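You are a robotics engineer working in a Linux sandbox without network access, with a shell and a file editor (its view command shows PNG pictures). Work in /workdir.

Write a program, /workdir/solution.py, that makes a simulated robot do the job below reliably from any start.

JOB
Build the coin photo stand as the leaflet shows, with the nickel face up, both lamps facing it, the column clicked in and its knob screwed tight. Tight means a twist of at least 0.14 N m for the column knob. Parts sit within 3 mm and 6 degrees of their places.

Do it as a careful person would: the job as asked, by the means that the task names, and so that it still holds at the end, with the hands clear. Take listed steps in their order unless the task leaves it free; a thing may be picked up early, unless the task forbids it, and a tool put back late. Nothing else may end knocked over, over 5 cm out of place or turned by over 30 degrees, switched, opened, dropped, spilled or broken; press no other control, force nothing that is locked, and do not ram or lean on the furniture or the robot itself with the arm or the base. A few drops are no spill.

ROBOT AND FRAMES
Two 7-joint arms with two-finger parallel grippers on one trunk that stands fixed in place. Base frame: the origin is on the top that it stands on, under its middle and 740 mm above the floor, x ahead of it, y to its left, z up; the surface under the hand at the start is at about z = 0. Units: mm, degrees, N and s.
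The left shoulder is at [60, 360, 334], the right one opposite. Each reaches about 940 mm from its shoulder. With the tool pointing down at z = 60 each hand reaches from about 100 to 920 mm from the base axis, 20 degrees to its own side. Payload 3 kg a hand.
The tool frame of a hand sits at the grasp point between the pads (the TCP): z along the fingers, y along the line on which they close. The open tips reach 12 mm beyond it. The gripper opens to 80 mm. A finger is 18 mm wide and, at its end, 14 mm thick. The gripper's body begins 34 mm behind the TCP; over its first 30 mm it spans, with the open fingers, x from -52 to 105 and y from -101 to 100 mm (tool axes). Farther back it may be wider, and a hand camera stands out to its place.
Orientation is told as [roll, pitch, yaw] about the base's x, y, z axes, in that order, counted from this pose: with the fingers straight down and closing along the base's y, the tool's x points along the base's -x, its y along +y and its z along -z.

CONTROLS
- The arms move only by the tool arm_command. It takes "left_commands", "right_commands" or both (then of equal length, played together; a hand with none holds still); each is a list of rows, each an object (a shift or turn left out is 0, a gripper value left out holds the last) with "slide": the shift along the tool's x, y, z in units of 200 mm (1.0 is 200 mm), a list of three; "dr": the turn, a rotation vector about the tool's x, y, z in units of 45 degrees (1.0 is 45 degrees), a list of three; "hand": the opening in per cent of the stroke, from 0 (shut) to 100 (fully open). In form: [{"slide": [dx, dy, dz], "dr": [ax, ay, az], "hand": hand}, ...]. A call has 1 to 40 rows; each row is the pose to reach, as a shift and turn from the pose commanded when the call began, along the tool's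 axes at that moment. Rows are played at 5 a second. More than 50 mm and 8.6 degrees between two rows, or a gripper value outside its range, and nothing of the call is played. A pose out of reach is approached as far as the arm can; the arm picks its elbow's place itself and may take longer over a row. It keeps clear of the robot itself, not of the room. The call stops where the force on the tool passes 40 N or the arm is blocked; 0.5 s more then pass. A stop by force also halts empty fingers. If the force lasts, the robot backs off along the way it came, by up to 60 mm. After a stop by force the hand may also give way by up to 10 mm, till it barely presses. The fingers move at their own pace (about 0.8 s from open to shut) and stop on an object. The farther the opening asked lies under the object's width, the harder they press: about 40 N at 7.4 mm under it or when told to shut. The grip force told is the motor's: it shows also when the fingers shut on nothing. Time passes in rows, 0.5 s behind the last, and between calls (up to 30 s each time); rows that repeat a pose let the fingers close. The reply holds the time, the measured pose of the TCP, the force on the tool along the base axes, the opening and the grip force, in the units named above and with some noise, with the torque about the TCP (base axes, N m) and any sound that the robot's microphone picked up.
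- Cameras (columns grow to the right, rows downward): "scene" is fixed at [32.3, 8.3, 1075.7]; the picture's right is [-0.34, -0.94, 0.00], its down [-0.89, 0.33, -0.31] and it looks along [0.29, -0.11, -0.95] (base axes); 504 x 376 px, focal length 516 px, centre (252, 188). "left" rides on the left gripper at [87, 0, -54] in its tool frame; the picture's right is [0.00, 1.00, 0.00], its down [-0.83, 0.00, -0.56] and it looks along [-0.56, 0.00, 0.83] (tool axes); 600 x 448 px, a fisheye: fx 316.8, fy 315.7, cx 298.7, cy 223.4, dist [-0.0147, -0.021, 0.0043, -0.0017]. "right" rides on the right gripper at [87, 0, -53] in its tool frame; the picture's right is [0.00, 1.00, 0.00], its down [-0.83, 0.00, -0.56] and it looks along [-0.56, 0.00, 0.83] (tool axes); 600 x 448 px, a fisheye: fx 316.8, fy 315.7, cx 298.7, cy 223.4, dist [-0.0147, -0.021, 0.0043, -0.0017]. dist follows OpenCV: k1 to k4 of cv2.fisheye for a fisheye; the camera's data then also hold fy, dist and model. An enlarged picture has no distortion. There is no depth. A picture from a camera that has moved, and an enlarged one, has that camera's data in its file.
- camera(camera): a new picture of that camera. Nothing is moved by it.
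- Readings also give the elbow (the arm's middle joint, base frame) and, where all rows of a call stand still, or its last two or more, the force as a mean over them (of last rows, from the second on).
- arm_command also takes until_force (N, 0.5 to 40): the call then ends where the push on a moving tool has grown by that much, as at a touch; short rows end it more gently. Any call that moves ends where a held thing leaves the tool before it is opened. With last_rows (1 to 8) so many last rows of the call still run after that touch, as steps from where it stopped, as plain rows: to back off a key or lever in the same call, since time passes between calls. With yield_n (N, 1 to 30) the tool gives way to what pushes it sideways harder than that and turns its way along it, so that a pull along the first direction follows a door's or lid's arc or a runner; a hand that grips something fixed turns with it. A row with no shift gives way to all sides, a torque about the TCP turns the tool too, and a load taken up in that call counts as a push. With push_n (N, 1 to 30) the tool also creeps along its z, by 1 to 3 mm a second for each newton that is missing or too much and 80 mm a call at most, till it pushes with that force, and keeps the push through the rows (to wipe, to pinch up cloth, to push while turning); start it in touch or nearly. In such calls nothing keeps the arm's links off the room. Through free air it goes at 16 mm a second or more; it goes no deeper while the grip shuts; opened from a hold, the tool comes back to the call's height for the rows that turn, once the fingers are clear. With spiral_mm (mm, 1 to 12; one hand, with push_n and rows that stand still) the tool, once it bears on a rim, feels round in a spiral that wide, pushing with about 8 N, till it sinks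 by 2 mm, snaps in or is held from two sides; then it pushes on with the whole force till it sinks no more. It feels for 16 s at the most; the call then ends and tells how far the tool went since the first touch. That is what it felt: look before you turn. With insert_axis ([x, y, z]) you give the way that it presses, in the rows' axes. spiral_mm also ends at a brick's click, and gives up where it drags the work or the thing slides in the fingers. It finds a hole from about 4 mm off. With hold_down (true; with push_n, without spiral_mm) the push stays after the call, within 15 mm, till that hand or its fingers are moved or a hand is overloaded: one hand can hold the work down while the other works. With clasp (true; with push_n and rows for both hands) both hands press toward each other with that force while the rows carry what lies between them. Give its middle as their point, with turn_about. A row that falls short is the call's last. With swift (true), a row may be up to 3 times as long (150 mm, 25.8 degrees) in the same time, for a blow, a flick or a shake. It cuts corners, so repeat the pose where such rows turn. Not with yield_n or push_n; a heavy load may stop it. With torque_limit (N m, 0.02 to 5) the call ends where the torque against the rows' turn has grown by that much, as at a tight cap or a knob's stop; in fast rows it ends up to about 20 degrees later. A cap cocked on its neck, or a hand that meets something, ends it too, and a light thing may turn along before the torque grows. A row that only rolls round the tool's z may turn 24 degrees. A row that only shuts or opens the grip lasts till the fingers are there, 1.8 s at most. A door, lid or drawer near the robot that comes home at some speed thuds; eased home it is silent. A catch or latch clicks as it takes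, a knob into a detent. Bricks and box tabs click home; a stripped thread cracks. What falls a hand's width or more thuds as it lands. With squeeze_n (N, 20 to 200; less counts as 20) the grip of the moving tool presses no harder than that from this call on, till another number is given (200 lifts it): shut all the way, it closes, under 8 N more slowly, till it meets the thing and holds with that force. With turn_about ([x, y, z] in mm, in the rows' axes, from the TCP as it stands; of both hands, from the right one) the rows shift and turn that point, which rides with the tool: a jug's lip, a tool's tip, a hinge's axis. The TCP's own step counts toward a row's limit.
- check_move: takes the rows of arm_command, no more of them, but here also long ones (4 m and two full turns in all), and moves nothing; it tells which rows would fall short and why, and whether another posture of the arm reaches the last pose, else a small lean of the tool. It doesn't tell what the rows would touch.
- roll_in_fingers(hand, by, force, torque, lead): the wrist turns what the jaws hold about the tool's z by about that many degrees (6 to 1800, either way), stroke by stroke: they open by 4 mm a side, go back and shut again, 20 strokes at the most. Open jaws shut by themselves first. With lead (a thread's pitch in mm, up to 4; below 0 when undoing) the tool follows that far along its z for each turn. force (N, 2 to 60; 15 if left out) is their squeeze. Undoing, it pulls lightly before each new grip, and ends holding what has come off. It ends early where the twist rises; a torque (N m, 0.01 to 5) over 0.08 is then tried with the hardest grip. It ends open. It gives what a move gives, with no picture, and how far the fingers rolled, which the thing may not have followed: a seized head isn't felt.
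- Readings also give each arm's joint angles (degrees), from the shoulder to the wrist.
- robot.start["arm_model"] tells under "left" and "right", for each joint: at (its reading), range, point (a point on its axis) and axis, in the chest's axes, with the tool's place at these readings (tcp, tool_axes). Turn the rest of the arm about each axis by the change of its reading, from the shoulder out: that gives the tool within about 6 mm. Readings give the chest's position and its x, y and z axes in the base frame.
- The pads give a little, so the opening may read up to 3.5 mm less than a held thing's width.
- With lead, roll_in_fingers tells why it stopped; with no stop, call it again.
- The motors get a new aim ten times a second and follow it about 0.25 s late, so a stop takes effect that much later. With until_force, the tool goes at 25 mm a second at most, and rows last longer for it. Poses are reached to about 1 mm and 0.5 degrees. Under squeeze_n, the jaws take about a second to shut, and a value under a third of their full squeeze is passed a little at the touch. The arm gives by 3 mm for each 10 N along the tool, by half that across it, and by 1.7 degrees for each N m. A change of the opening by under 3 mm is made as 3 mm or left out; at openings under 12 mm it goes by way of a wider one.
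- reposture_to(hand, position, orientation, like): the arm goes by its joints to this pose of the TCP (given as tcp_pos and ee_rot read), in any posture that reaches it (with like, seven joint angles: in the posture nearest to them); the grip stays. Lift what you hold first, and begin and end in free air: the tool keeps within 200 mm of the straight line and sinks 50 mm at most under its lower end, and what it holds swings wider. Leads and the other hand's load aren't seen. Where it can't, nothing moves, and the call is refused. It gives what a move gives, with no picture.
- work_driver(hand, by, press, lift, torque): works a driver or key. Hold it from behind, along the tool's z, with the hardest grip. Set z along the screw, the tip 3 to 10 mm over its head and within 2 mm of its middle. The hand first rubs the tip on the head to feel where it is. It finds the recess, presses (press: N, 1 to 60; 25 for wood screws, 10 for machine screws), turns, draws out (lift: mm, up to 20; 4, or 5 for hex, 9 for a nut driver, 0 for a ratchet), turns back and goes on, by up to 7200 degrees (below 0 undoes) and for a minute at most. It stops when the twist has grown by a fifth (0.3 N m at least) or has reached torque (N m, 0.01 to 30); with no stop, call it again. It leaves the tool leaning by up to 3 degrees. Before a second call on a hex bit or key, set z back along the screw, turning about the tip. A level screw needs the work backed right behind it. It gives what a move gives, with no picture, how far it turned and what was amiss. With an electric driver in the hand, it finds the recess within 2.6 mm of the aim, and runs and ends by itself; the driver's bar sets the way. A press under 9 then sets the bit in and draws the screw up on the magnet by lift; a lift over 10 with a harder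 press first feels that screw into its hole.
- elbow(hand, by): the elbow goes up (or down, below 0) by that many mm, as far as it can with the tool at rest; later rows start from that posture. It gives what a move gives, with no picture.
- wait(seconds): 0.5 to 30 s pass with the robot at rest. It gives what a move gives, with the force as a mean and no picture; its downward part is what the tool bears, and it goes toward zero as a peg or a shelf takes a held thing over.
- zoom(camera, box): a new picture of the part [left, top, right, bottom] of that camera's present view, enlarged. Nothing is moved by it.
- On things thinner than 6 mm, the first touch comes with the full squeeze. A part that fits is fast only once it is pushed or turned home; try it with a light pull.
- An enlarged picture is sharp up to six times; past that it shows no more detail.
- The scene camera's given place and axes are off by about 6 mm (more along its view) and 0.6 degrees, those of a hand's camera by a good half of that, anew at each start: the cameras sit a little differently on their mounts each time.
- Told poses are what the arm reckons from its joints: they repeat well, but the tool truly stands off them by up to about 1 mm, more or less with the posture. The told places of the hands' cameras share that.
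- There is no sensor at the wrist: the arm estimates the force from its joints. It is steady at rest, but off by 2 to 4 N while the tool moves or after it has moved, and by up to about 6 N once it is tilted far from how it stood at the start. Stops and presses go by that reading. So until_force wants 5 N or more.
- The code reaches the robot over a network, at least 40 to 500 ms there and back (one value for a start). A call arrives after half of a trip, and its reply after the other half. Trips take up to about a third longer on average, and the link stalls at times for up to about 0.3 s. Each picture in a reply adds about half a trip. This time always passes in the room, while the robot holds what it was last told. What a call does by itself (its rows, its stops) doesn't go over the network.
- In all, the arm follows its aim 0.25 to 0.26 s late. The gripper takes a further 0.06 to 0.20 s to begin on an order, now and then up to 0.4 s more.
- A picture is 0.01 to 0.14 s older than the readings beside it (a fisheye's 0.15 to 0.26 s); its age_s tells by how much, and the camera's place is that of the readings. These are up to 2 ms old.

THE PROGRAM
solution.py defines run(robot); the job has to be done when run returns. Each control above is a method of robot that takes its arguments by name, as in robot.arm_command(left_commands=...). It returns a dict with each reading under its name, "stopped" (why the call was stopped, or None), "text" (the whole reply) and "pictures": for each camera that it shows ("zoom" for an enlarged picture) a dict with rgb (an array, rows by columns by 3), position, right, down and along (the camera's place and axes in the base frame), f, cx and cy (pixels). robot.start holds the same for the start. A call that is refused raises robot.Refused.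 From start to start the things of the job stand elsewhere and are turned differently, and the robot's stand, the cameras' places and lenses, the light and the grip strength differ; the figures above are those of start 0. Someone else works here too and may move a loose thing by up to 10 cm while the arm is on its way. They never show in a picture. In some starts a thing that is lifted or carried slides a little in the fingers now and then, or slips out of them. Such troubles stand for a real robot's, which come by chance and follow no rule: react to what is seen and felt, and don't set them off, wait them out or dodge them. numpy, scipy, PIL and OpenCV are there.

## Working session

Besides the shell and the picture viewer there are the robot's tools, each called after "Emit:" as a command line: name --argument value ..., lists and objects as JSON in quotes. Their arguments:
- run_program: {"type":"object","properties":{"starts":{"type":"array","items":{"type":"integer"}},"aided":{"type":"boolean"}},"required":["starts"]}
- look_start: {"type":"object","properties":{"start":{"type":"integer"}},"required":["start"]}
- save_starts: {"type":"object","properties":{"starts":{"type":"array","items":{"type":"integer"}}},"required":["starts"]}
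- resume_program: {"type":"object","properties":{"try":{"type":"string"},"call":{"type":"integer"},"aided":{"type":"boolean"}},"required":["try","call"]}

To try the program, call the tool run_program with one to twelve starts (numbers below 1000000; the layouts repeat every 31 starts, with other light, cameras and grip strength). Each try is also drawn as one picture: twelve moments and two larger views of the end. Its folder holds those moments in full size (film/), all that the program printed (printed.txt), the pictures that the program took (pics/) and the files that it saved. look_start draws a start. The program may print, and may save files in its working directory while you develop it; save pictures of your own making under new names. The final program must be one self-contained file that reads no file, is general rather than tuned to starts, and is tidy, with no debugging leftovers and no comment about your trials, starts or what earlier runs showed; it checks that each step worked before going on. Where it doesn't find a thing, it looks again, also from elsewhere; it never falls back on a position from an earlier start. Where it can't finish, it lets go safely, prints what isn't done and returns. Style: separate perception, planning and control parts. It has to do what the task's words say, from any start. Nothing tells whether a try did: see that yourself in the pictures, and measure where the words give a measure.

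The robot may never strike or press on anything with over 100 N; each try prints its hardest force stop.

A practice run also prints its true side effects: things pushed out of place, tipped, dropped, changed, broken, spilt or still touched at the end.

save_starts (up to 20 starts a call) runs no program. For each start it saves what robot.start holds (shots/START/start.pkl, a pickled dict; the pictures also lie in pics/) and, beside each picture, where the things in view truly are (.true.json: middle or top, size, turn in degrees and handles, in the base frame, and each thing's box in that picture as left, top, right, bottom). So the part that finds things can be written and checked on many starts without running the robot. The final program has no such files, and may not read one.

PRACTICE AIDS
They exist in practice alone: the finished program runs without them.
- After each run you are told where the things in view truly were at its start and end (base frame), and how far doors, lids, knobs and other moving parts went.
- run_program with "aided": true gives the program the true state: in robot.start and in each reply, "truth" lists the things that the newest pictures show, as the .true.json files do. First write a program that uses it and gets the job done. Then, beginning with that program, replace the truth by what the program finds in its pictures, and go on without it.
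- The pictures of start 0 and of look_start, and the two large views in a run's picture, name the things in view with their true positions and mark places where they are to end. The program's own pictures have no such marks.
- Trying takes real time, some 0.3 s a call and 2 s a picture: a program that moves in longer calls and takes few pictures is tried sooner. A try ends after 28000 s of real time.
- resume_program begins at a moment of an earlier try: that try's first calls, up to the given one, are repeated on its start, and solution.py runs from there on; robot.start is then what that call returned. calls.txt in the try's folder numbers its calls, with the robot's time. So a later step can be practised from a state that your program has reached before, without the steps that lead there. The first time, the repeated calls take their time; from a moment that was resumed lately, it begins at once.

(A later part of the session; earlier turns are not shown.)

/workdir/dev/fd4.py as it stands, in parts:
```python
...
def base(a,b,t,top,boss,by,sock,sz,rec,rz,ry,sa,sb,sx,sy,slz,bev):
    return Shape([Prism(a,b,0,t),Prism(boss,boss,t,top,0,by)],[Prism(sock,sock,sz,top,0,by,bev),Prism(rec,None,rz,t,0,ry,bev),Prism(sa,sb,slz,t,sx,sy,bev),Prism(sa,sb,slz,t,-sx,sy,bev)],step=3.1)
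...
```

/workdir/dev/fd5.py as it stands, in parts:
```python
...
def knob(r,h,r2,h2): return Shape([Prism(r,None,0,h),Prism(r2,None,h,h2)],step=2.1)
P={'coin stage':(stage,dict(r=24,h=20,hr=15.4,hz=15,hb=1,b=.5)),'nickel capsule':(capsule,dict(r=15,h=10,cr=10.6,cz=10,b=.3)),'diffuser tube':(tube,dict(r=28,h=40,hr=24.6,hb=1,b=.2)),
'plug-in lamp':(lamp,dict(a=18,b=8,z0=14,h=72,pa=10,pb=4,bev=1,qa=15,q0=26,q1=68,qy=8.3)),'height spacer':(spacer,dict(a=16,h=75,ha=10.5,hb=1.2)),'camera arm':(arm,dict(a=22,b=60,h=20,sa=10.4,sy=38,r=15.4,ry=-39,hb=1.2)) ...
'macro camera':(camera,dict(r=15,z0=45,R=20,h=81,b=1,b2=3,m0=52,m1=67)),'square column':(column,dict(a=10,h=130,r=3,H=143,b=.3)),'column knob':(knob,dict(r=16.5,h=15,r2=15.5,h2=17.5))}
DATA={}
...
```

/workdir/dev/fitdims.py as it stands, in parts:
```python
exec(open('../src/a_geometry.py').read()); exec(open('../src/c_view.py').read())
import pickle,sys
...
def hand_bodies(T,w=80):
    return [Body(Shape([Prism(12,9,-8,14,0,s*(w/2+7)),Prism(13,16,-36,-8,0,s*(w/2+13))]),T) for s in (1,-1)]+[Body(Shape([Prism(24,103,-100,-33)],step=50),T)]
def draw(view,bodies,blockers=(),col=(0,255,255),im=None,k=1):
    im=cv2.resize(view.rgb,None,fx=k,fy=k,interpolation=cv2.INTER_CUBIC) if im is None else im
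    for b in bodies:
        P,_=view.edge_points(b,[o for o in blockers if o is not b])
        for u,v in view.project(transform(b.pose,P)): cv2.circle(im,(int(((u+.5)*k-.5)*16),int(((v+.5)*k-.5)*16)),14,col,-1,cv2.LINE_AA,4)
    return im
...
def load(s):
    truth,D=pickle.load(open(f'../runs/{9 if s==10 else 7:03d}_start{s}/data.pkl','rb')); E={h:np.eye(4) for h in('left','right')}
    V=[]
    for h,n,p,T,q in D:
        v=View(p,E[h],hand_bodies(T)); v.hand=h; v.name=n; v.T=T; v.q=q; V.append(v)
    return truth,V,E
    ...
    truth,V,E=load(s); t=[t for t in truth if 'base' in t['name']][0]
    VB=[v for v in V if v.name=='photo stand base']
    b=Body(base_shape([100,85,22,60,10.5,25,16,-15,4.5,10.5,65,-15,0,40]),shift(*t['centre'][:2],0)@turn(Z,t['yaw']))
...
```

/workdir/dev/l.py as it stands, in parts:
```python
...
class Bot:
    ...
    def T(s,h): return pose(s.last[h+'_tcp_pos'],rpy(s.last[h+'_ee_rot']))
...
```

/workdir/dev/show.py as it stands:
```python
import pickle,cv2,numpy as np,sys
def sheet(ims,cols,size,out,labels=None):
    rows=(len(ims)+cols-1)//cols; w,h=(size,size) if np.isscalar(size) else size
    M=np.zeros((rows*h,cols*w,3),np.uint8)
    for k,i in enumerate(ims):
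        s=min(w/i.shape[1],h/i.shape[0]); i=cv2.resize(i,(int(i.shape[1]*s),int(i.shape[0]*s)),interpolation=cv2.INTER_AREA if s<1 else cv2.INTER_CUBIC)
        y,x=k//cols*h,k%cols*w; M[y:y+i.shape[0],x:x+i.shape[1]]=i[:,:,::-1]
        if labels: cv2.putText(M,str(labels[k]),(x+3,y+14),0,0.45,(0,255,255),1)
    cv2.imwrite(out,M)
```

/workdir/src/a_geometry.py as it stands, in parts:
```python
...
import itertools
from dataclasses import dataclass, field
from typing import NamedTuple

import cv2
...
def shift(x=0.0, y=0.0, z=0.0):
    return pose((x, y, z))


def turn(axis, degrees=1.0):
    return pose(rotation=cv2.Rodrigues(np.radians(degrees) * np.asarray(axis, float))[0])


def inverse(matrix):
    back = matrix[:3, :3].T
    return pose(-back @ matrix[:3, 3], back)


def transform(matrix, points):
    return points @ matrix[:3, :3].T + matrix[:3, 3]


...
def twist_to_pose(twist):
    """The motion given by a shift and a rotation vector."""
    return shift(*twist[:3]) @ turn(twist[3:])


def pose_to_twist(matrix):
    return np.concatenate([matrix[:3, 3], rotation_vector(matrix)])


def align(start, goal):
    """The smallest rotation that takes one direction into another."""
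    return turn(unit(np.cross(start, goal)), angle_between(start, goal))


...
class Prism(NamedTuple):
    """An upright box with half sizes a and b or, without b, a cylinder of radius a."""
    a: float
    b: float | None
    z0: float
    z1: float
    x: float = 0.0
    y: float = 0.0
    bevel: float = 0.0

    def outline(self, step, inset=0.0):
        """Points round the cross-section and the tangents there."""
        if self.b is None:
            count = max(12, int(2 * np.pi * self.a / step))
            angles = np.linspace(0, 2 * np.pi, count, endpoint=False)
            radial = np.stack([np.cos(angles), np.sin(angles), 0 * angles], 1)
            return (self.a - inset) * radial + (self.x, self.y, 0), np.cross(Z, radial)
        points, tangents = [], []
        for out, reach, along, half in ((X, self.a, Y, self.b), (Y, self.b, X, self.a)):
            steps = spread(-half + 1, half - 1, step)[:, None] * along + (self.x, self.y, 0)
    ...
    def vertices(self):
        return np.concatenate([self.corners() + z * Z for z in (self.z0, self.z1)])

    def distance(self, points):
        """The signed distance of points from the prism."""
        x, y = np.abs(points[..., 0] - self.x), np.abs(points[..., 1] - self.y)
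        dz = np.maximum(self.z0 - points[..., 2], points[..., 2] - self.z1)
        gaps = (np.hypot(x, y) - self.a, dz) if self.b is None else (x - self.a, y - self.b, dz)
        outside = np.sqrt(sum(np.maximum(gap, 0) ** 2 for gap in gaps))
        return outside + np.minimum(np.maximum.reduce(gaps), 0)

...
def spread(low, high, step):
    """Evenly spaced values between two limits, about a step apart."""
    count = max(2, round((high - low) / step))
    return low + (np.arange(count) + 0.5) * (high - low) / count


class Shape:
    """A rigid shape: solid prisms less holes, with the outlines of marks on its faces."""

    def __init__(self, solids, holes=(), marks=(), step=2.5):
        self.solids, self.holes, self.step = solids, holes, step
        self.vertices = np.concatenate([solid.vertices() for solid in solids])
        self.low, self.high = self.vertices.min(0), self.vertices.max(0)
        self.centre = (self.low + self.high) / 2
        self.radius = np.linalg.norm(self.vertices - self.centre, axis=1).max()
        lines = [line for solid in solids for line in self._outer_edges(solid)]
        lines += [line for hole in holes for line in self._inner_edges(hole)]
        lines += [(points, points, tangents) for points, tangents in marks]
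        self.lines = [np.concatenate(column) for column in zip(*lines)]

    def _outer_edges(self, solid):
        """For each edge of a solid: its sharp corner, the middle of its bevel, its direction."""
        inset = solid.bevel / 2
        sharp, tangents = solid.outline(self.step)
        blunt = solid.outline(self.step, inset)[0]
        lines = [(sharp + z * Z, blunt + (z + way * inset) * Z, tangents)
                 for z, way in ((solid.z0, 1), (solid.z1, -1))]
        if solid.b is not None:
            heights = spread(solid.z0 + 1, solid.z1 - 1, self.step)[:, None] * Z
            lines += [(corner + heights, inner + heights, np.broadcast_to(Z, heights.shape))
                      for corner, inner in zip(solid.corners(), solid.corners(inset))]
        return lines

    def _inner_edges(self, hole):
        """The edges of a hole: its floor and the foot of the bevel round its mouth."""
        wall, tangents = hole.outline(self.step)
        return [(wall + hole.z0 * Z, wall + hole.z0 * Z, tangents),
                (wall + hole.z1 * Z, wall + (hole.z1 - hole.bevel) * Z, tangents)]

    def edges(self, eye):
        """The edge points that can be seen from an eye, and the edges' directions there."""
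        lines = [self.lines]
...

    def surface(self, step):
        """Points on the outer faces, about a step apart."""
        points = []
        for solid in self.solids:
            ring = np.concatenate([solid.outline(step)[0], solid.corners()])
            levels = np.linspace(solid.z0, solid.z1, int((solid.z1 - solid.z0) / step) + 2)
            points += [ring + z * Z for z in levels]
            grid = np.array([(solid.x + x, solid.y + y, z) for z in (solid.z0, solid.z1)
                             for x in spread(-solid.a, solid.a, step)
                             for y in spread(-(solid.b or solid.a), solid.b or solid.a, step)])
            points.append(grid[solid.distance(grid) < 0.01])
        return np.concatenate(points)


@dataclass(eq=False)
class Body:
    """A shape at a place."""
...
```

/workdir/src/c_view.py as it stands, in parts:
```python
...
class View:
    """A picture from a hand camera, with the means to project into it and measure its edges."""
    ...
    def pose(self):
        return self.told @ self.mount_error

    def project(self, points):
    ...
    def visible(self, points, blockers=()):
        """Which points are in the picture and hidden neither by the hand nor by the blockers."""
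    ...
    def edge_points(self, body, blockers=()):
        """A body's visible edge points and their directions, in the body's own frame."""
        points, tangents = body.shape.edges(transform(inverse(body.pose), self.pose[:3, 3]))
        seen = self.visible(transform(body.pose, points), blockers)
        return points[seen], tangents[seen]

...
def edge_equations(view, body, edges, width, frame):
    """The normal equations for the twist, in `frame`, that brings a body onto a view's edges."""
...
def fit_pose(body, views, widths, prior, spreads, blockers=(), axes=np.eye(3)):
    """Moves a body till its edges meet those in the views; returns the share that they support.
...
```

View /workdir/dev/m2.png

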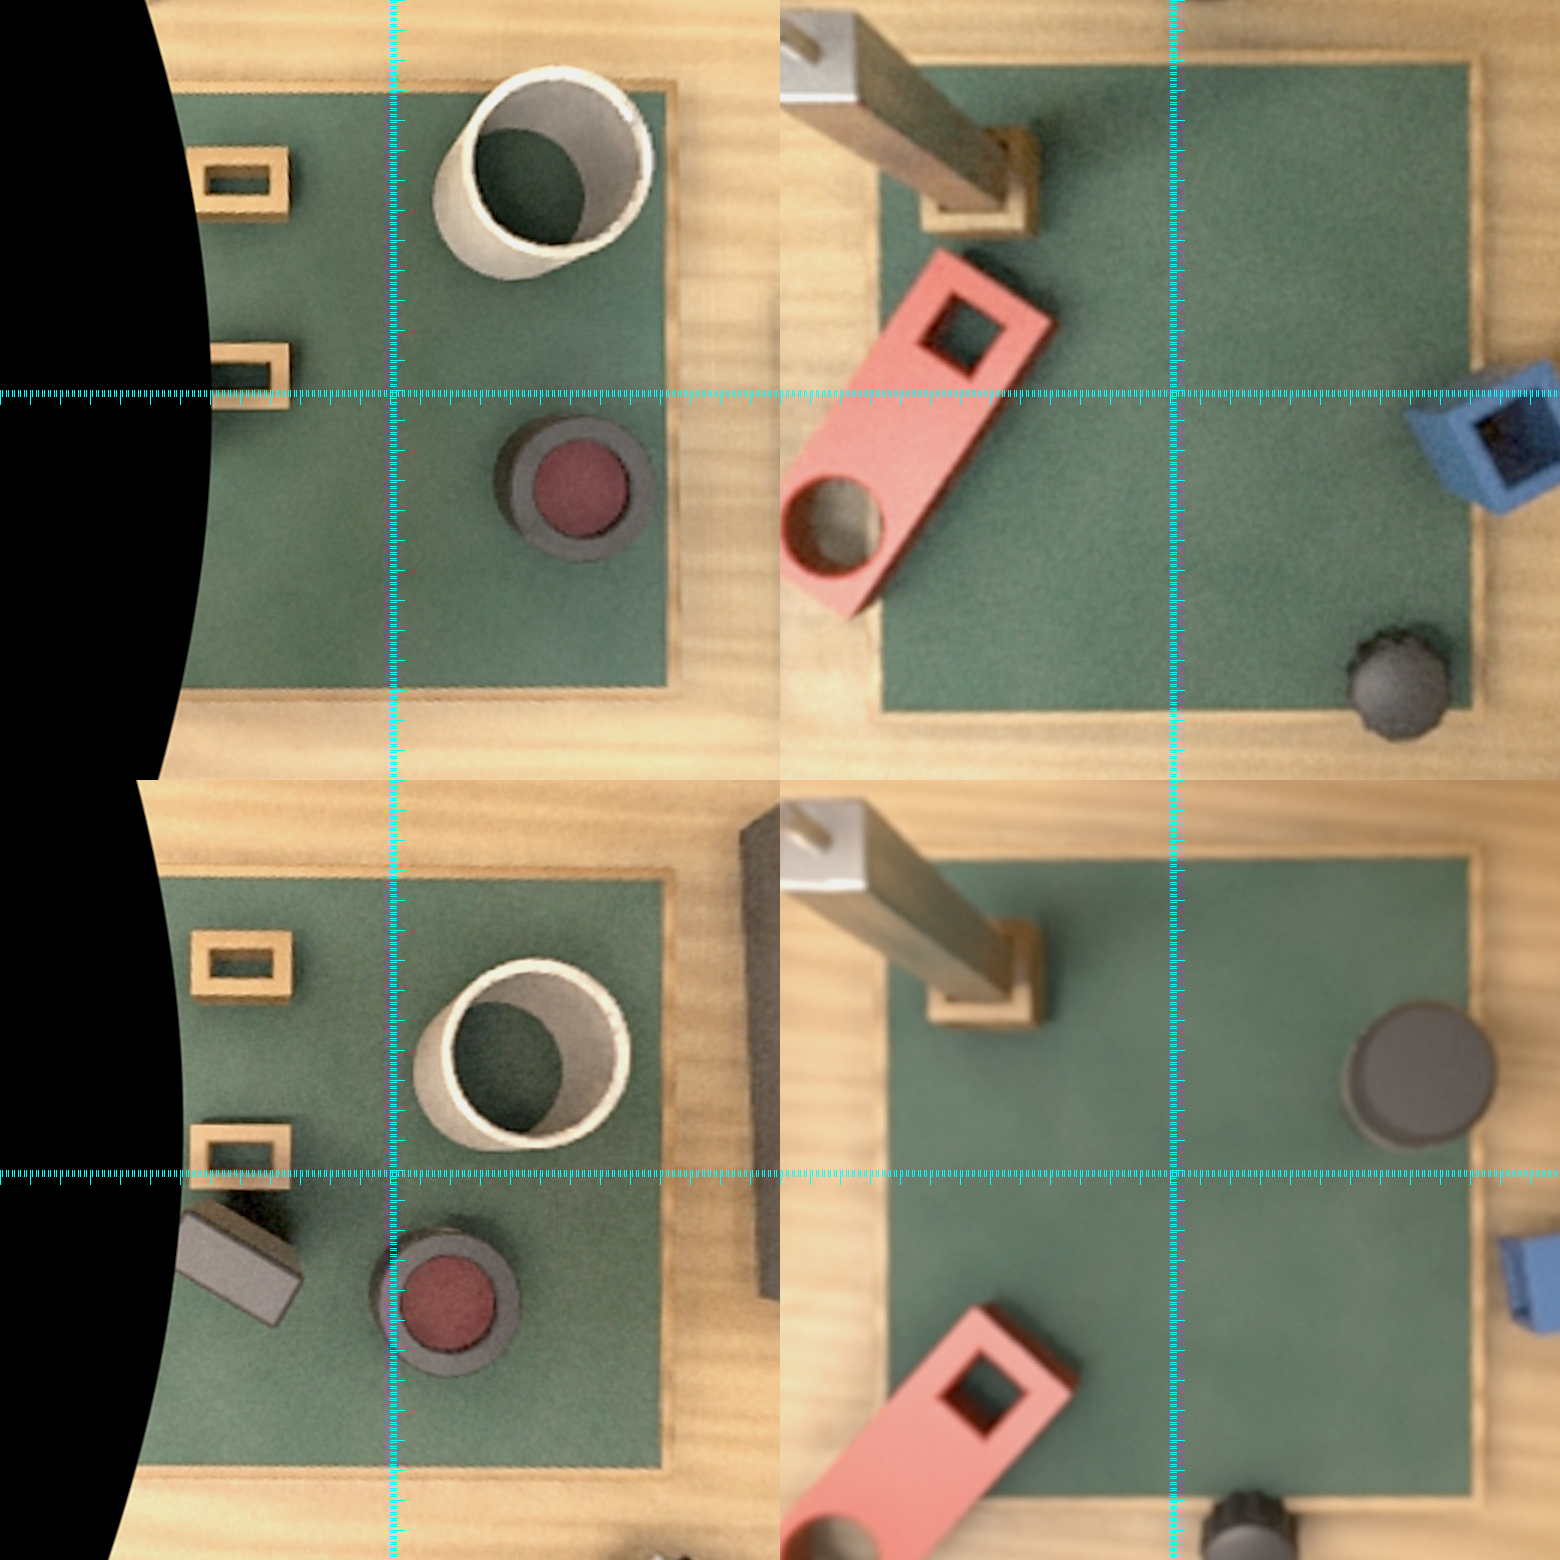

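```bash
cd /workdir/dev; cat > m1.py <<'E'
from fd4 import *
ims=[]
for s in (0,3,5):
    D=pickle.load(open(f'../runs/008_start{s}/data.pkl','rb'))
    import json,glob
    truth=json.load(open(f'../shots/{s}/pics/000_scene.true.json'))
    truth=truth if isinstance(truth,list) else truth['things']
    t=[t for t in truth if 'leaflet' in t['name']][0]; T=shift(*t['centre'][:2],0)@turn(Z,t['yaw'])
    V=[View(p,np.eye(4),hand_bodies(Tt)) for h,n,p,Tt,q in D if n=='wide']
    L=Body(Shape([Prism(210,1,0,297)],step=8),T@shift(0,-96,0)@turn(X,-27))
    B=Body(Shape([Prism(210,96.5,0,265)],step=8),T)
    for v in (V[1],V[3],V[5]): ims.append(draw(v,[B],col=(255,0,255),im=draw(v,[L])))
sheet(ims,3,(600,448),'m2.png')
E
python m1.py
```

```text
(no output)
```

View /workdir/dev/m2.png

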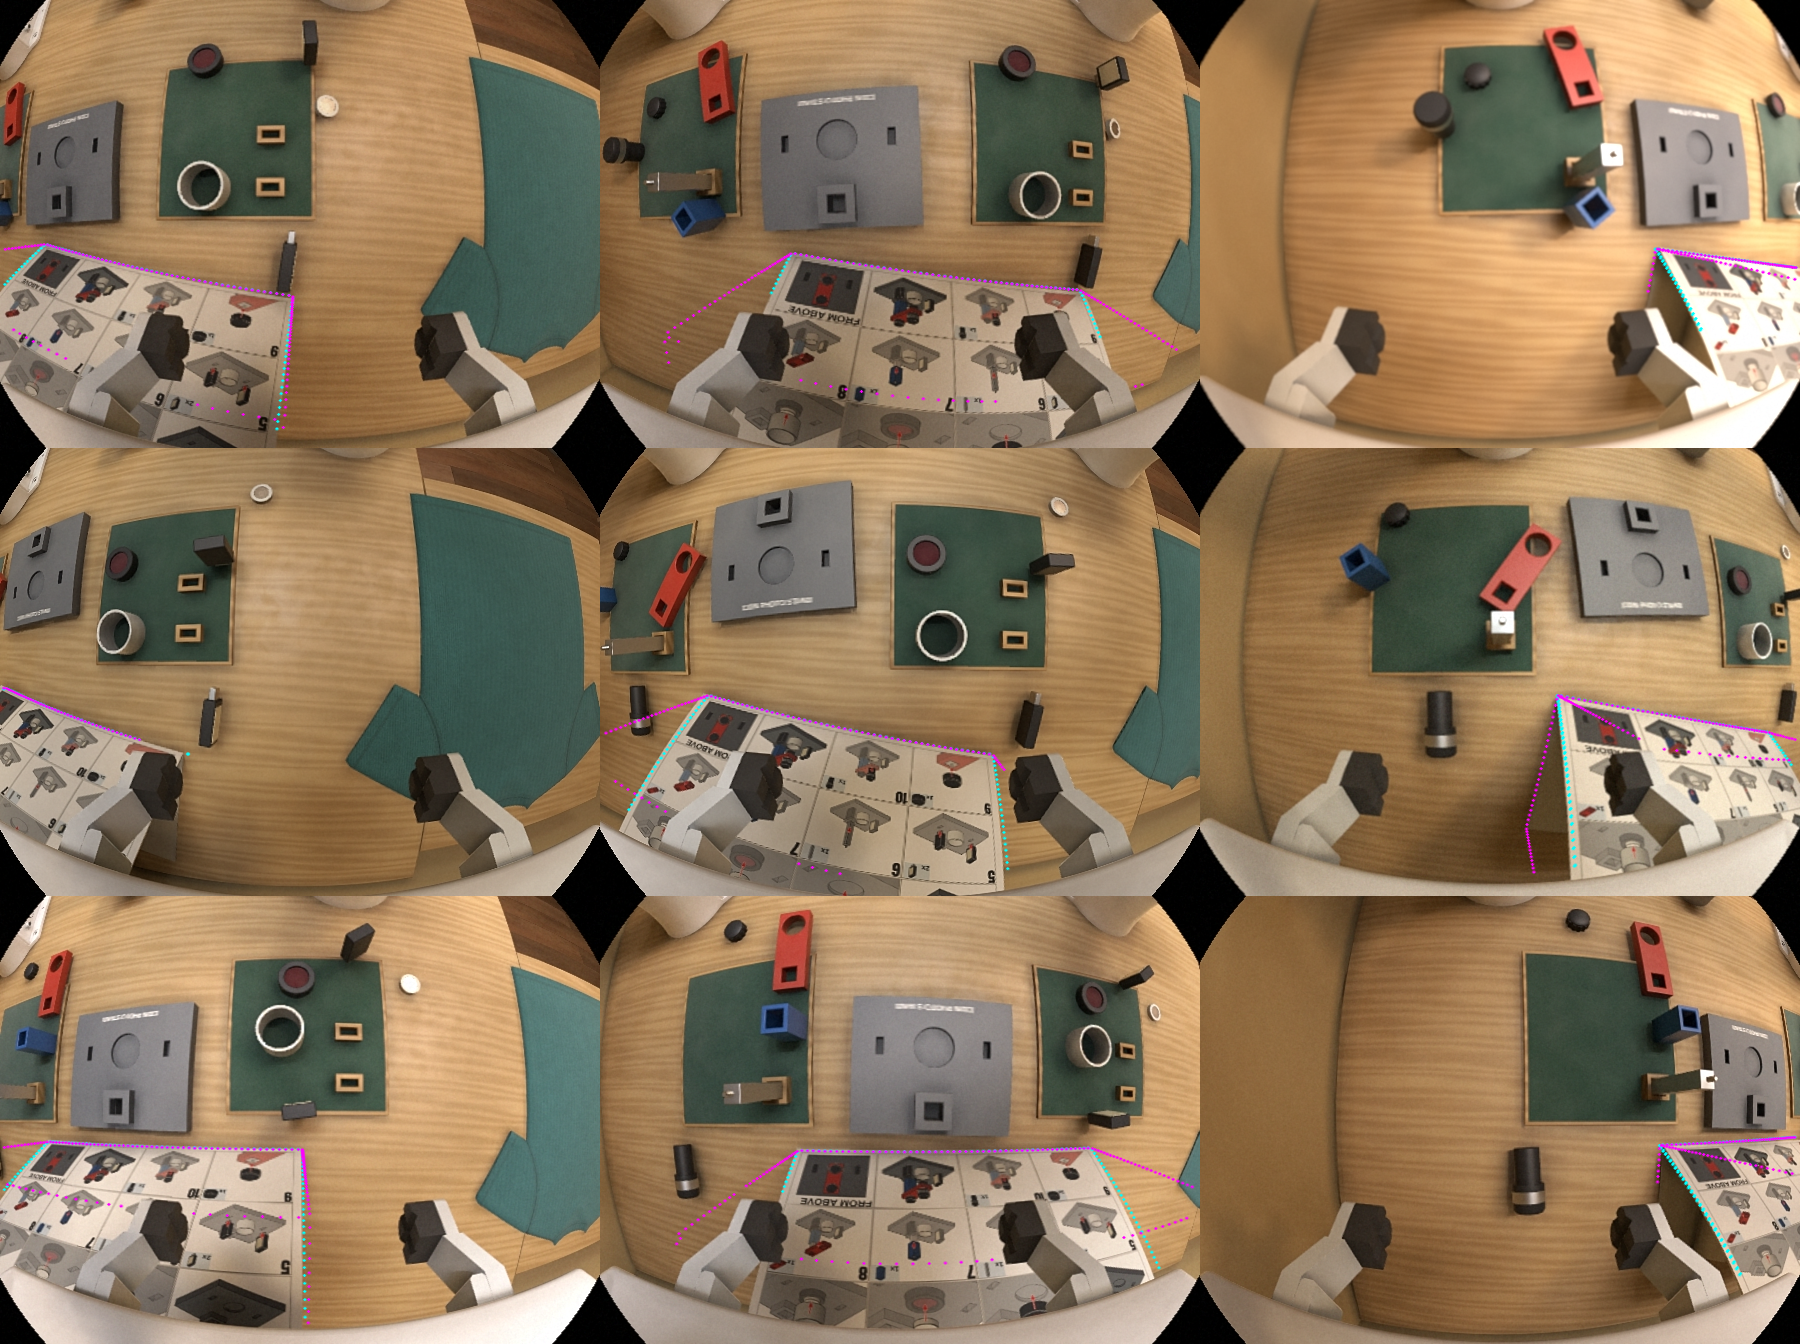

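```bash
cd /workdir; python - <<'E'
s=open('src/a_geometry.py').read()
s=s.replace('''    bevel: float = 0.0

    def outline''','''    bevel: float = 0.0
    colours: tuple = ()

    def outline''')
a=s.index('class Shape:'); b=s.index('    def _outer_edges')
s=s[:a]+'''class Shape:
    """A rigid shape: solid prisms less holes."""

    def __init__(self, solids, holes=(), step=2.5):
        self.solids, self.holes, self.step = solids, holes, step
        self.vertices = np.concatenate([solid.vertices() for solid in solids])
        self.low, self.high = self.vertices.min(0), self.vertices.max(0)
        self.centre = (self.low + self.high) / 2
        self.radius = np.linalg.norm(self.vertices - self.centre, axis=1).max()

    @cached_property
    def lines(self):
        lines = [line for solid in self.solids for line in self._outer_edges(solid)]
        lines += [line for hole in self.holes for line in self._inner_edges(hole)]
        return [np.concatenate(column) for column in zip(*lines)]

    @cached_property
    def skin(self):
        """Points on the faces and, for each, the index of its solid."""
        points = [solid.surface(2 * self.step) for solid in self.solids]
        owners = np.concatenate([np.full(len(some), index) for index, some in enumerate(points)])
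        points = np.concatenate(points)
        keep = np.ones(len(points), bool)
        for hole in self.holes:
            keep &= (hole.distance(points) > 0.5) | (owners > 0) & (points[:, 2] < hole.z1 - 1)
        return points[keep], owners[keep]

'''+s[b:]
a=s.index('    def surface(self, step):'); b=s.index('@dataclass(eq=False)\nclass Body')
s=s[:a].rstrip()+'\n\n\n'+s[b:]
s=s.replace('''    def distance(self, points):
        """The signed distance of points from the prism."""''','''    def surface(self, step):
        """Points on the faces, about a step apart and clear of the edges."""
        ring = self.outline(step)[0]
        sides = [ring + z * Z for z in spread(self.z0, self.z1, step)]
        ends = np.array([(self.x + x, self.y + y, z) for z in (self.z0, self.z1)
                         for x in spread(-self.a, self.a, step)
                         for y in spread(-(self.b or self.a), self.b or self.a, step)])
        return np.concatenate([*sides, ends[self.distance(ends) < 0.01]])

    def distance(self, points):
        """The signed distance of points from the prism."""''')
s=s.replace("from dataclasses import dataclass, field\n","from dataclasses import dataclass, field\nfrom functools import cached_property, lru_cache\n")
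open('src/a_geometry.py','w').write(s)
E
cat > src/b_shapes.py <<'E'


# ======================================================================================
# The things of the job
# ======================================================================================

WOOD, FELT, BLACK, GREY, WHITE, RED, PLUM, BLUE = range(8)
DOWN = turn(Y, 180)


class Grip(NamedTuple):
    """A way to hold a part: from above, at a point of it, closing across a width."""
    point: tuple
    width: float
    heading: float = 0.0
    tilts: tuple = (0, 15, -15, 30, -30)
    cost: float = 0.0


@dataclass(eq=False)
class Kind:
    """A kind of thing: its shape, how it can rest and, for a part, how it is fitted."""
    name: str
    shape: Shape
    symmetry: int = 1           # in how many headings it is the same
    rests: tuple = (np.eye(4),)
    reversible: bool = False    # whether it is the same upside down
    grips: tuple = ()
    seats: tuple = ()           # its places in the frame of the stand's base
    entry: float = 0.0          # the way from the first touch down to the seat
    push: float = 8.0           # the force that brings it home
    squeeze: float = 40.0

    @property
    def round(self):
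        return self.symmetry > 4

    @cached_property
    def twins(self):
        """The turns about its axis after which it is the same."""
        return [turn(Z, 360 * step / self.symmetry) for step in range(self.symmetry)]


ROUND = 24
UPRIGHT, ON_SIDE, ON_HEAD = np.eye(4), turn(X, 90), turn(X, 180)
STEEP = (0, 15, -15, 30, -30, 40, -40, 50, -50)

BASE = Kind("base", Shape(
    [Prism(100, 85, 0, 24, bevel=0.8, colours=(GREY, BLACK)),
     Prism(22, 22, 24, 40, 0, 55, 0.8, (GREY, BLACK))],
    [Prism(10.3, 10.3, 6, 40, 0, 55, 1.2), Prism(24.5, None, 18, 24, 0, -22, 1.0),
     Prism(4.3, 10.3, 10, 24, 66, -22, 1.0), Prism(4.3, 10.3, 10, 24, -66, -22, 1.0)], step=4))

STAGE = Kind(
    "coin stage",
    Shape([Prism(24, None, 0, 20, bevel=1.0, colours=(BLACK, GREY)),
           Prism(15.4, None, 16, 16.1, colours=(PLUM,))],
          [Prism(15.5, None, 16, 20, bevel=1.2)]),
    ROUND, (UPRIGHT, ON_SIDE, ON_HEAD), grips=(Grip((0, 0, 20), 48, tilts=STEEP),),
    seats=(shift(0, -22, 18),), entry=6)

CAPSULE = Kind(
    "nickel capsule",
    Shape([Prism(15, None, 0, 10, bevel=0.3, colours=(WHITE, WOOD))],
          [Prism(10.5, None, 9.6, 10)], step=2),
    ROUND, (UPRIGHT, ON_SIDE), grips=(Grip((0, 0, 16.5), 30, tilts=STEEP),),
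    seats=(shift(0, -22, 34),), entry=4, squeeze=25)

TUBE = Kind(
    "diffuser tube",
    Shape([Prism(28, None, 0, 40, colours=(WHITE, WOOD, GREY))], [Prism(24.8, None, 0, 40, bevel=1)]),
    ROUND, (UPRIGHT, ON_SIDE), True, (Grip((0, 0, 30), 56, tilts=STEEP),),
    seats=(shift(0, -22, 24),), entry=14, squeeze=20)

LAMP = Kind(
    "lamp",
    Shape([Prism(18, 8, 14, 72, bevel=1.0, colours=(BLACK,)), Prism(10, 4, 0, 14),
           Prism(15.5, 0.2, 26, 68, 0, 8.2, colours=(WHITE, WOOD))]),
    1, (UPRIGHT, ON_SIDE, turn(X, -90), turn(Y, 90), turn(Y, -90), ON_HEAD),
    grips=tuple(Grip((0, 0, 57), width, heading, STEEP)
                for width, heading in ((16, 0), (16, 180), (36, 90), (36, 270))),
    seats=(shift(66, -22, 10) @ turn(Z, 90), shift(-66, -22, 10) @ turn(Z, -90)), entry=14, push=30,
    squeeze=60)

COLUMN = Kind(
    "column", Shape([Prism(10, 10, 0, 130, bevel=0.6), Prism(2.9, None, 130, 143)]),
    4, (UPRIGHT, ON_SIDE), grips=(Grip((0, 0, 116), 20, tilts=STEEP),),
    seats=(shift(0, 55, 6),), entry=34, push=30, squeeze=70)

SPACER = Kind(
    "spacer",
    Shape([Prism(16, 16, 0, 75, colours=(BLUE, BLACK))], [Prism(10.5, 10.5, 0, 75, bevel=1.2)]),
    4, (UPRIGHT, ON_SIDE), True, (Grip((0, 0, 77), 32), Grip((0, 0, 61), 32, tilts=STEEP)),
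    seats=(shift(0, 55, 40),), entry=96)

ARM = Kind(
    "camera arm",
    Shape([Prism(22, 60, 0, 20, colours=(RED, PLUM))],
          [Prism(10.5, 10.5, 0, 20, 0, 40, 1.0), Prism(16.8, None, 0, 20, 0, -37, 1.0)]),
    1, (UPRIGHT, turn(Y, 90), turn(Y, -90)), True,
    tuple(Grip((0, y, 15), 44, heading, cost=cost)
          for y, cost in ((22, 0), (38, 1), (4, 1)) for heading in (90, 270)),
    seats=(shift(0, 15, 115),), entry=21)

KNOB = Kind(
    "knob",
    Shape([Prism(16.9, None, 0, 15.5, colours=(BLACK,)), Prism(16, None, 15.5, 18, colours=(BLACK,))],
          step=2),
    ROUND, (UPRIGHT, ON_SIDE), grips=(Grip((0, 0, 15), 34, tilts=STEEP),),
    seats=(shift(0, 55, 135),), entry=14)

CAMERA = Kind(
    "macro camera",
    Shape([Prism(16, None, 0, 45, bevel=0.6, colours=(BLACK,)),
           Prism(20, None, 45, 53, colours=(BLACK,)), Prism(20.1, None, 53, 67),
           Prism(20, None, 67, 78, colours=(BLACK,)), Prism(17, None, 78, 81, colours=(BLACK, GREY))]),
    ROUND, (UPRIGHT, turn(X, 85), ON_HEAD), grips=(Grip((0, 0, 64), 40, tilts=STEEP),),
    seats=(shift(0, -22, 90),), entry=45)

STEPS = (STAGE, CAPSULE, TUBE, LAMP, LAMP, COLUMN, SPACER, ARM, KNOB, CAMERA)

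BOARD_TOP = 8.0
STAGE_BOARD = Kind("stage parts board", Shape(
    [Prism(101, 106, 7.9, BOARD_TOP, colours=(FELT,)),
     *(Prism(16.5, 10.5, BOARD_TOP, 22.5, -50, y, colours=(WOOD,)) for y in (5, 70)),
     Prism(105, 110, 0, 7.9)], step=5))
CAMERA_BOARD = Kind("camera parts board", Shape(
    [Prism(106, 116, 7.9, BOARD_TOP, colours=(FELT,)),
     Prism(17, 17, BOARD_TOP, 28, -65, 70, colours=(WOOD,)), Prism(110, 120, 0, 7.9)],
    [Prism(10.8, 10.8, BOARD_TOP, 28, -65, 70)], step=5))
COLUMN_HOLDER = shift(-65, 70, BOARD_TOP)

LEAFLET = Kind("leaflet", Shape([Prism(210, 0.5, 0, 297, colours=(WHITE, GREY))], step=8),
               rests=(turn(X, -27),))
LEAFLET_BULK = Shape([Prism(212, 87, 0, 299, 0, 85)])


@lru_cache
def hand_shape(opening):
    """The fingers, the gripper's body, the camera and the wrist's last link, in the tool frame."""
    fingers = [prism for side in (1, -1) for prism in (
        Prism(9, 7, -8, 12, 0, side * (opening / 2 + 7)),
        Prism(11, 13, -34, -8, 0, side * (opening / 2 + 13)))]
    return Shape([*fingers, Prism(20, 101, -60, -34), Prism(30, 101, -100, -60),
                  Prism(18, 18, -84, -43, 94), Prism(30, 18, -100, -64, 56),
                  Prism(46, None, -160, -100), Prism(30, 92, -145, -100)])
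E
cat > build.sh <<'E'
#!/bin/sh
cd /workdir; cat src/*.py > dev/sol.py
E
chmod +x build.sh; ./build.sh; cat > dev/common.py <<'E'
import sys,pickle,json,glob,time,os
sys.path.insert(0,'/workdir/dev')
from sol import *
import sol
from show import sheet
np.set_printoptions(suppress=True,precision=2,linewidth=200)
NAMES={'photo stand base':BASE,'coin stage':STAGE,'nickel capsule':CAPSULE,'diffuser tube':TUBE,'plug-in lamp':LAMP,'height spacer':SPACER,'camera arm':ARM,'macro camera':CAMERA,'square column':COLUMN,'column knob':KNOB,'photo stand leaflet':LEAFLET,'stage parts board':STAGE_BOARD,'camera parts board':CAMERA_BOARD}
def truth_of(s):
    out={}
    for f in glob.glob(f'/workdir/shots/{s}/pics/*.true.json'):
        t=json.load(open(f)); t=t if isinstance(t,list) else t['things']
        for e in t:
            if e['name'] in NAMES: out[(e['name'],tuple(e['centre']))]=e
    return list(out.values())
def draw(view,bodies,blockers=(),col=(0,255,255),im=None,k=1):
    im=cv2.resize(view.rgb,None,fx=k,fy=k,interpolation=cv2.INTER_CUBIC) if im is None else im
    for b in bodies:
        P,_=view.edge_points(b,[o for o in blockers if o is not b])
        for u,v in view.project(transform(b.pose,P)): cv2.circle(im,(int(((u+.5)*k-.5)*16),int(((v+.5)*k-.5)*16)),12,col,-1,cv2.LINE_AA,4)
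    return im
def survey(s):
    D=pickle.load(open(f'/workdir/runs/008_start{s}/data.pkl','rb')); E={h:np.eye(4) for h in('left','right')}; V=[]
    for h,n,p,T,q in D:
        if n=='wide': v=View(p,E[h],[Body(hand_shape(80),T)]); v.hand=h; V.append(v)
    return V,E
STARTS=(0,1,2,3,4,5,6,8,9,10,12,13)
E
cd dev; cat > m1.py <<'E'
from common import *
ims=[]
for s in STARTS:
    V,E=survey(s); ims.append(V[2].rgb if s%2 else V[6].rgb)
sheet(ims,4,(450,336),'m2.png',STARTS)
E
python m1.py
```

```text
(no output)
```

View /workdir/dev/m2.png

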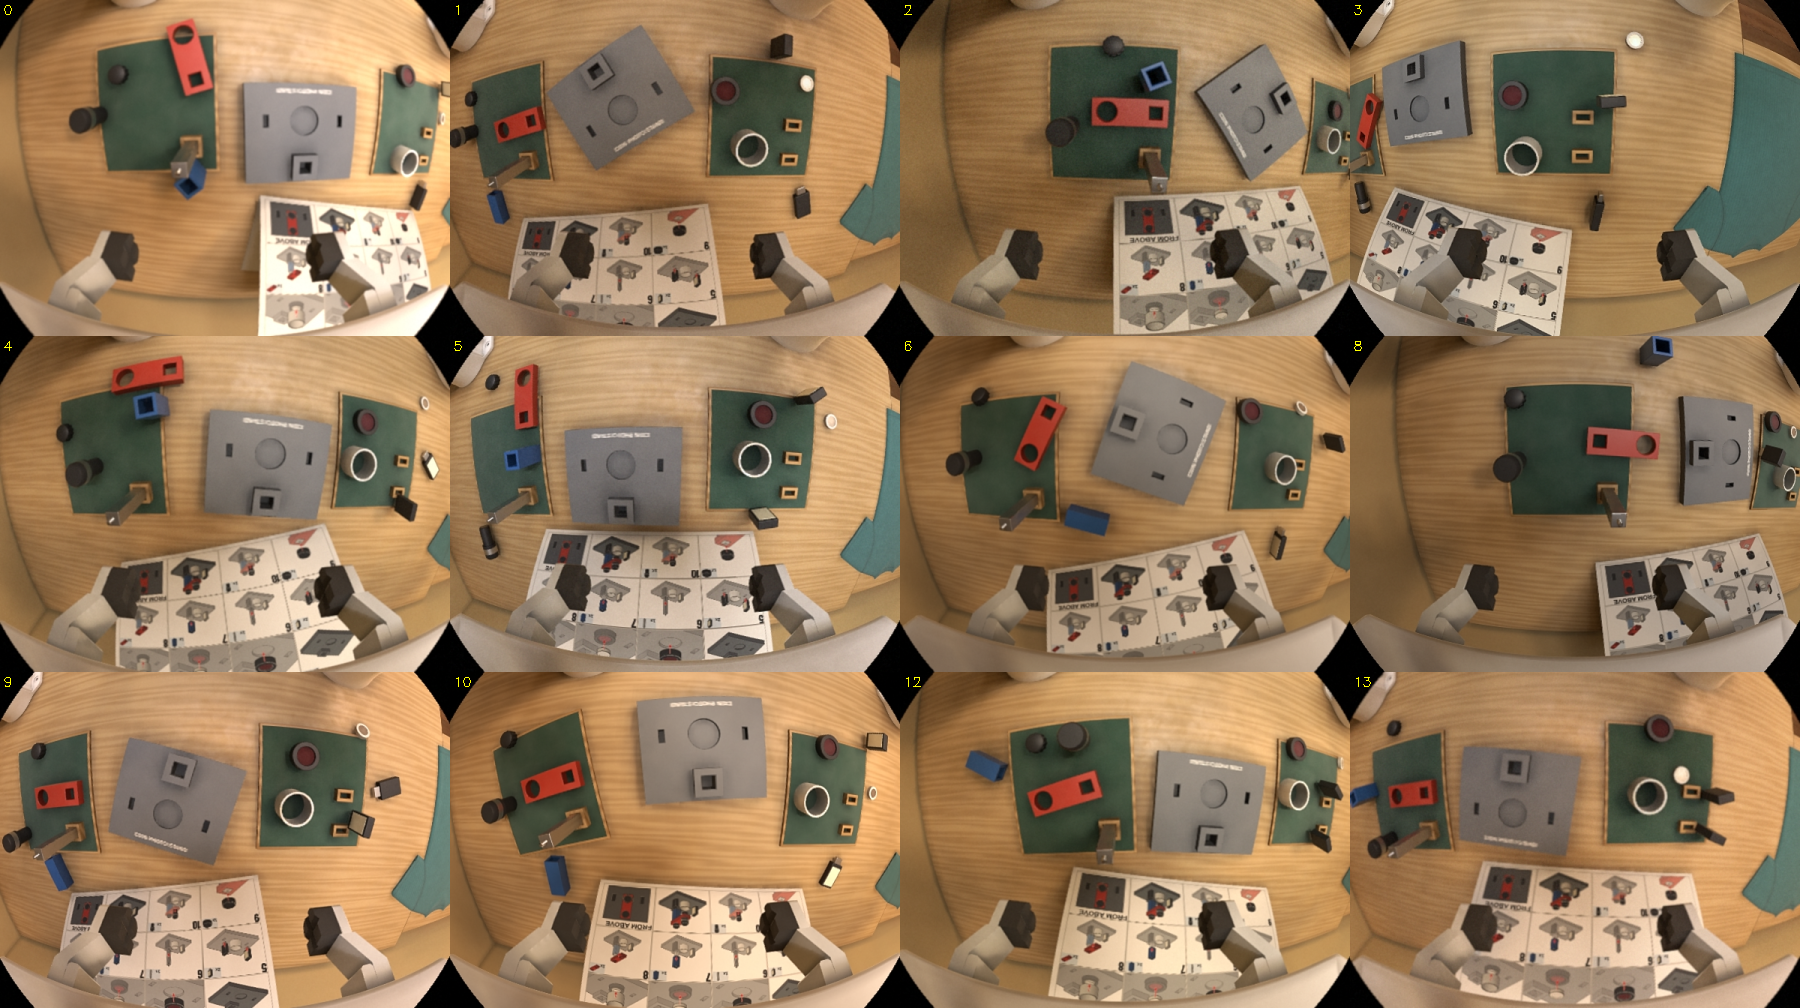

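```bash
cd /workdir; cat >> src/c_view.py <<'E'


def calibrate(base, views, widths, blockers=()):
    """Finds how the cameras sit on their mounts, and the base's pose, from views of the base."""
    errors = list({id(view.mount_error): view.mount_error for view in views}.values())
    spreads = np.concatenate([(50, 50, 0.3, 0.05, 0.05, 20), *[(3, 3, 6, 0.4, 0.4, 0.4)] * len(errors)])
    stiffness = 1 / np.square(spreads)
    for width in np.repeat(widths, 2):
        frame = pose(base.centre)
        level = pose(base.pose[:3, 3] * (1, 1, 0), (align(base.pose[:3, 2], Z) @ base.pose)[:3, :3])
        back = [pose_to_twist(inverse(frame) @ level @ inverse(base.pose) @ frame)]
        back += [-pose_to_twist(error) for error in errors]
        matrix, vector = np.diag(stiffness), stiffness * np.concatenate(back)
        for view in views:
            edges = view.edge_points(base, blockers)
            rows, offsets, weights, _ = edge_equations(view, base, edges, width, frame)
            own = -edge_equations(view, base, edges, width, view.pose)[0]
            rows = np.hstack([rows, *(own * (error is view.mount_error) for error in errors)])
            matrix += rows.T @ (rows * weights[:, None])
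            vector += rows.T @ (offsets * weights)
        first, *others = np.linalg.solve(matrix, vector).reshape(-1, 6)
        base.pose = frame @ twist_to_pose(first) @ inverse(frame) @ base.pose
        for error, twist in zip(errors, others):
            error[:] = error @ twist_to_pose(twist)
E
./build.sh; cd dev; cat > cs.py <<'E'
from common import *
F={}
def wood(rgb):
    L=np.log(cv2.GaussianBlur(rgb.astype('f4'),(0,0),.7)+8); a=L[...,0]-L[...,1]; b=L[...,1]-L[...,2]
    m=(a>.12)&(a<.5)&(b>.3)&(b<.8)&(L[...,1]>4); m[330:]=0
    return L,np.median(L[m],0)
ims=[]
for s in STARTS:
    V,E=survey(s); tr=truth_of(s); t=[t for t in tr if 'base' in t['name']][0]
    b=Body(BASE.shape,shift(*t['centre'][:2],0)@turn(Z,t['yaw'])); calibrate(b,V,(8,5,3,2,1.2,.8))
    print(s,len(tr),b.pose[:2,3]-t['centre'][:2],{h[0]:pose_to_twist(E[h]) for h in E}, np.array([wood(v.rgb)[1] for v in V]).mean(0))
    B=[(BASE,b)]
    for t in tr:
        k=NAMES[t['name']]
        if t['tilt']>3 or k in(BASE,COLUMN): continue
        T=shift(*t['centre'][:2],t['foot_top_z'][0])@turn(Z,t['yaw'])
        if k is LEAFLET: T=T@shift(0,-96,0)@turn(X,-27)
        o=Body(k.shape,T.copy()); fit_pose(o,V,(2,1),T,[2,2,1,.3,.3,1]); B.append((k,o))
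    for v in V:
        L,w=wood(v.rgb); L=L-w
        for k,o in B:
            P,own=k.shape.skin; W=transform(o.pose,P); m=v.visible(W,[x for _,x in B])
            for i,so in enumerate(k.shape.solids):
              for top in (0,1):
                mm=m&(own==i)&((np.abs(P[:,2]-so.z1)<.01)==top)
                px=v.project(W[mm]).round().astype(int); F.setdefault((k.name,i,top),[]).append(L[px[:,1],px[:,0]])
        W=np.random.rand(1500,3)*(450,900,0)+(130,-550,0); m=v.visible(W,[x for _,x in B]); px=v.project(W[m]).round().astype(int); F.setdefault(('table',0,1),[]).append(L[px[:,1],px[:,0]])
F={k:np.concatenate(x) for k,x in F.items()}
pickle.dump(F,open('cs.pkl','wb'))
for k,x in F.items():
    if len(x)<50: continue
    f=np.stack([x[:,0]-x[:,1],x[:,2]-x[:,1],x.mean(1)],1); print('%-32s'%str(k),len(x),*[np.percentile(f[:,i],[5,25,50,75,95]) for i in range(3)])
E
python cs.py
```

```text
0 14 [-0.  0.] {'l': array([0., 0., 0., 0., 0., 0.]), 'r': array([0., 0., 0., 0., 0., 0.])} [5.23 4.96 4.57]
1 14 [-0.  0.] {'l': array([0., 0., 0., 0., 0., 0.]), 'r': array([0., 0., 0., 0., 0., 0.])} [5.14 4.86 4.45]
2 14 [ 0. -0.] {'l': array([0., 0., 0., 0., 0., 0.]), 'r': array([0., 0., 0., 0., 0., 0.])} [5.14 4.86 4.4 ]
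3 14 [-0.  0.] {'l': array([0., 0., 0., 0., 0., 0.]), 'r': array([0., 0., 0., 0., 0., 0.])} [5.14 4.9  4.51]
4 14 [0. 0.] {'l': array([0., 0., 0., 0., 0., 0.]), 'r': array([0., 0., 0., 0., 0., 0.])} [5.07 4.86 4.46]
5 14 [ 0. -0.] {'l': array([0., 0., 0., 0., 0., 0.]), 'r': array([0., 0., 0., 0., 0., 0.])} [5.15 4.9  4.51]
6 14 [-0.  0.] {'l': array([0., 0., 0., 0., 0., 0.]), 'r': array([0., 0., 0., 0., 0., 0.])} [5.15 4.87 4.44]
8 14 [0. 0.] {'l': array([0., 0., 0., 0., 0., 0.]), 'r': array([0., 0., 0., 0., 0., 0.])} [5.1  4.84 4.43]
9 14 [-0.  0.] {'l': array([0., 0., 0., 0., 0., 0.]), 'r': array([0., 0., 0., 0., 0., 0.])} [5.18 4.9  4.49]
10 14 [0. 0.] {'l': array([0., 0., 0., 0., 0., 0.]), 'r': array([0., 0., 0., 0., 0., 0.])} [5.23 4.96 4.53]
12 14 [-0.  0.] {'l': array([0., 0., 0., 0., 0., 0.]), 'r': array([0., 0., 0., 0., 0., 0.])} [5.1  4.83 4.39]
13 14 [-0. -0.] {'l': array([0., 0., 0., 0., 0., 0.]), 'r': array([0., 0., 0., 0., 0., 0.])} [5.2  4.92 4.49]
```

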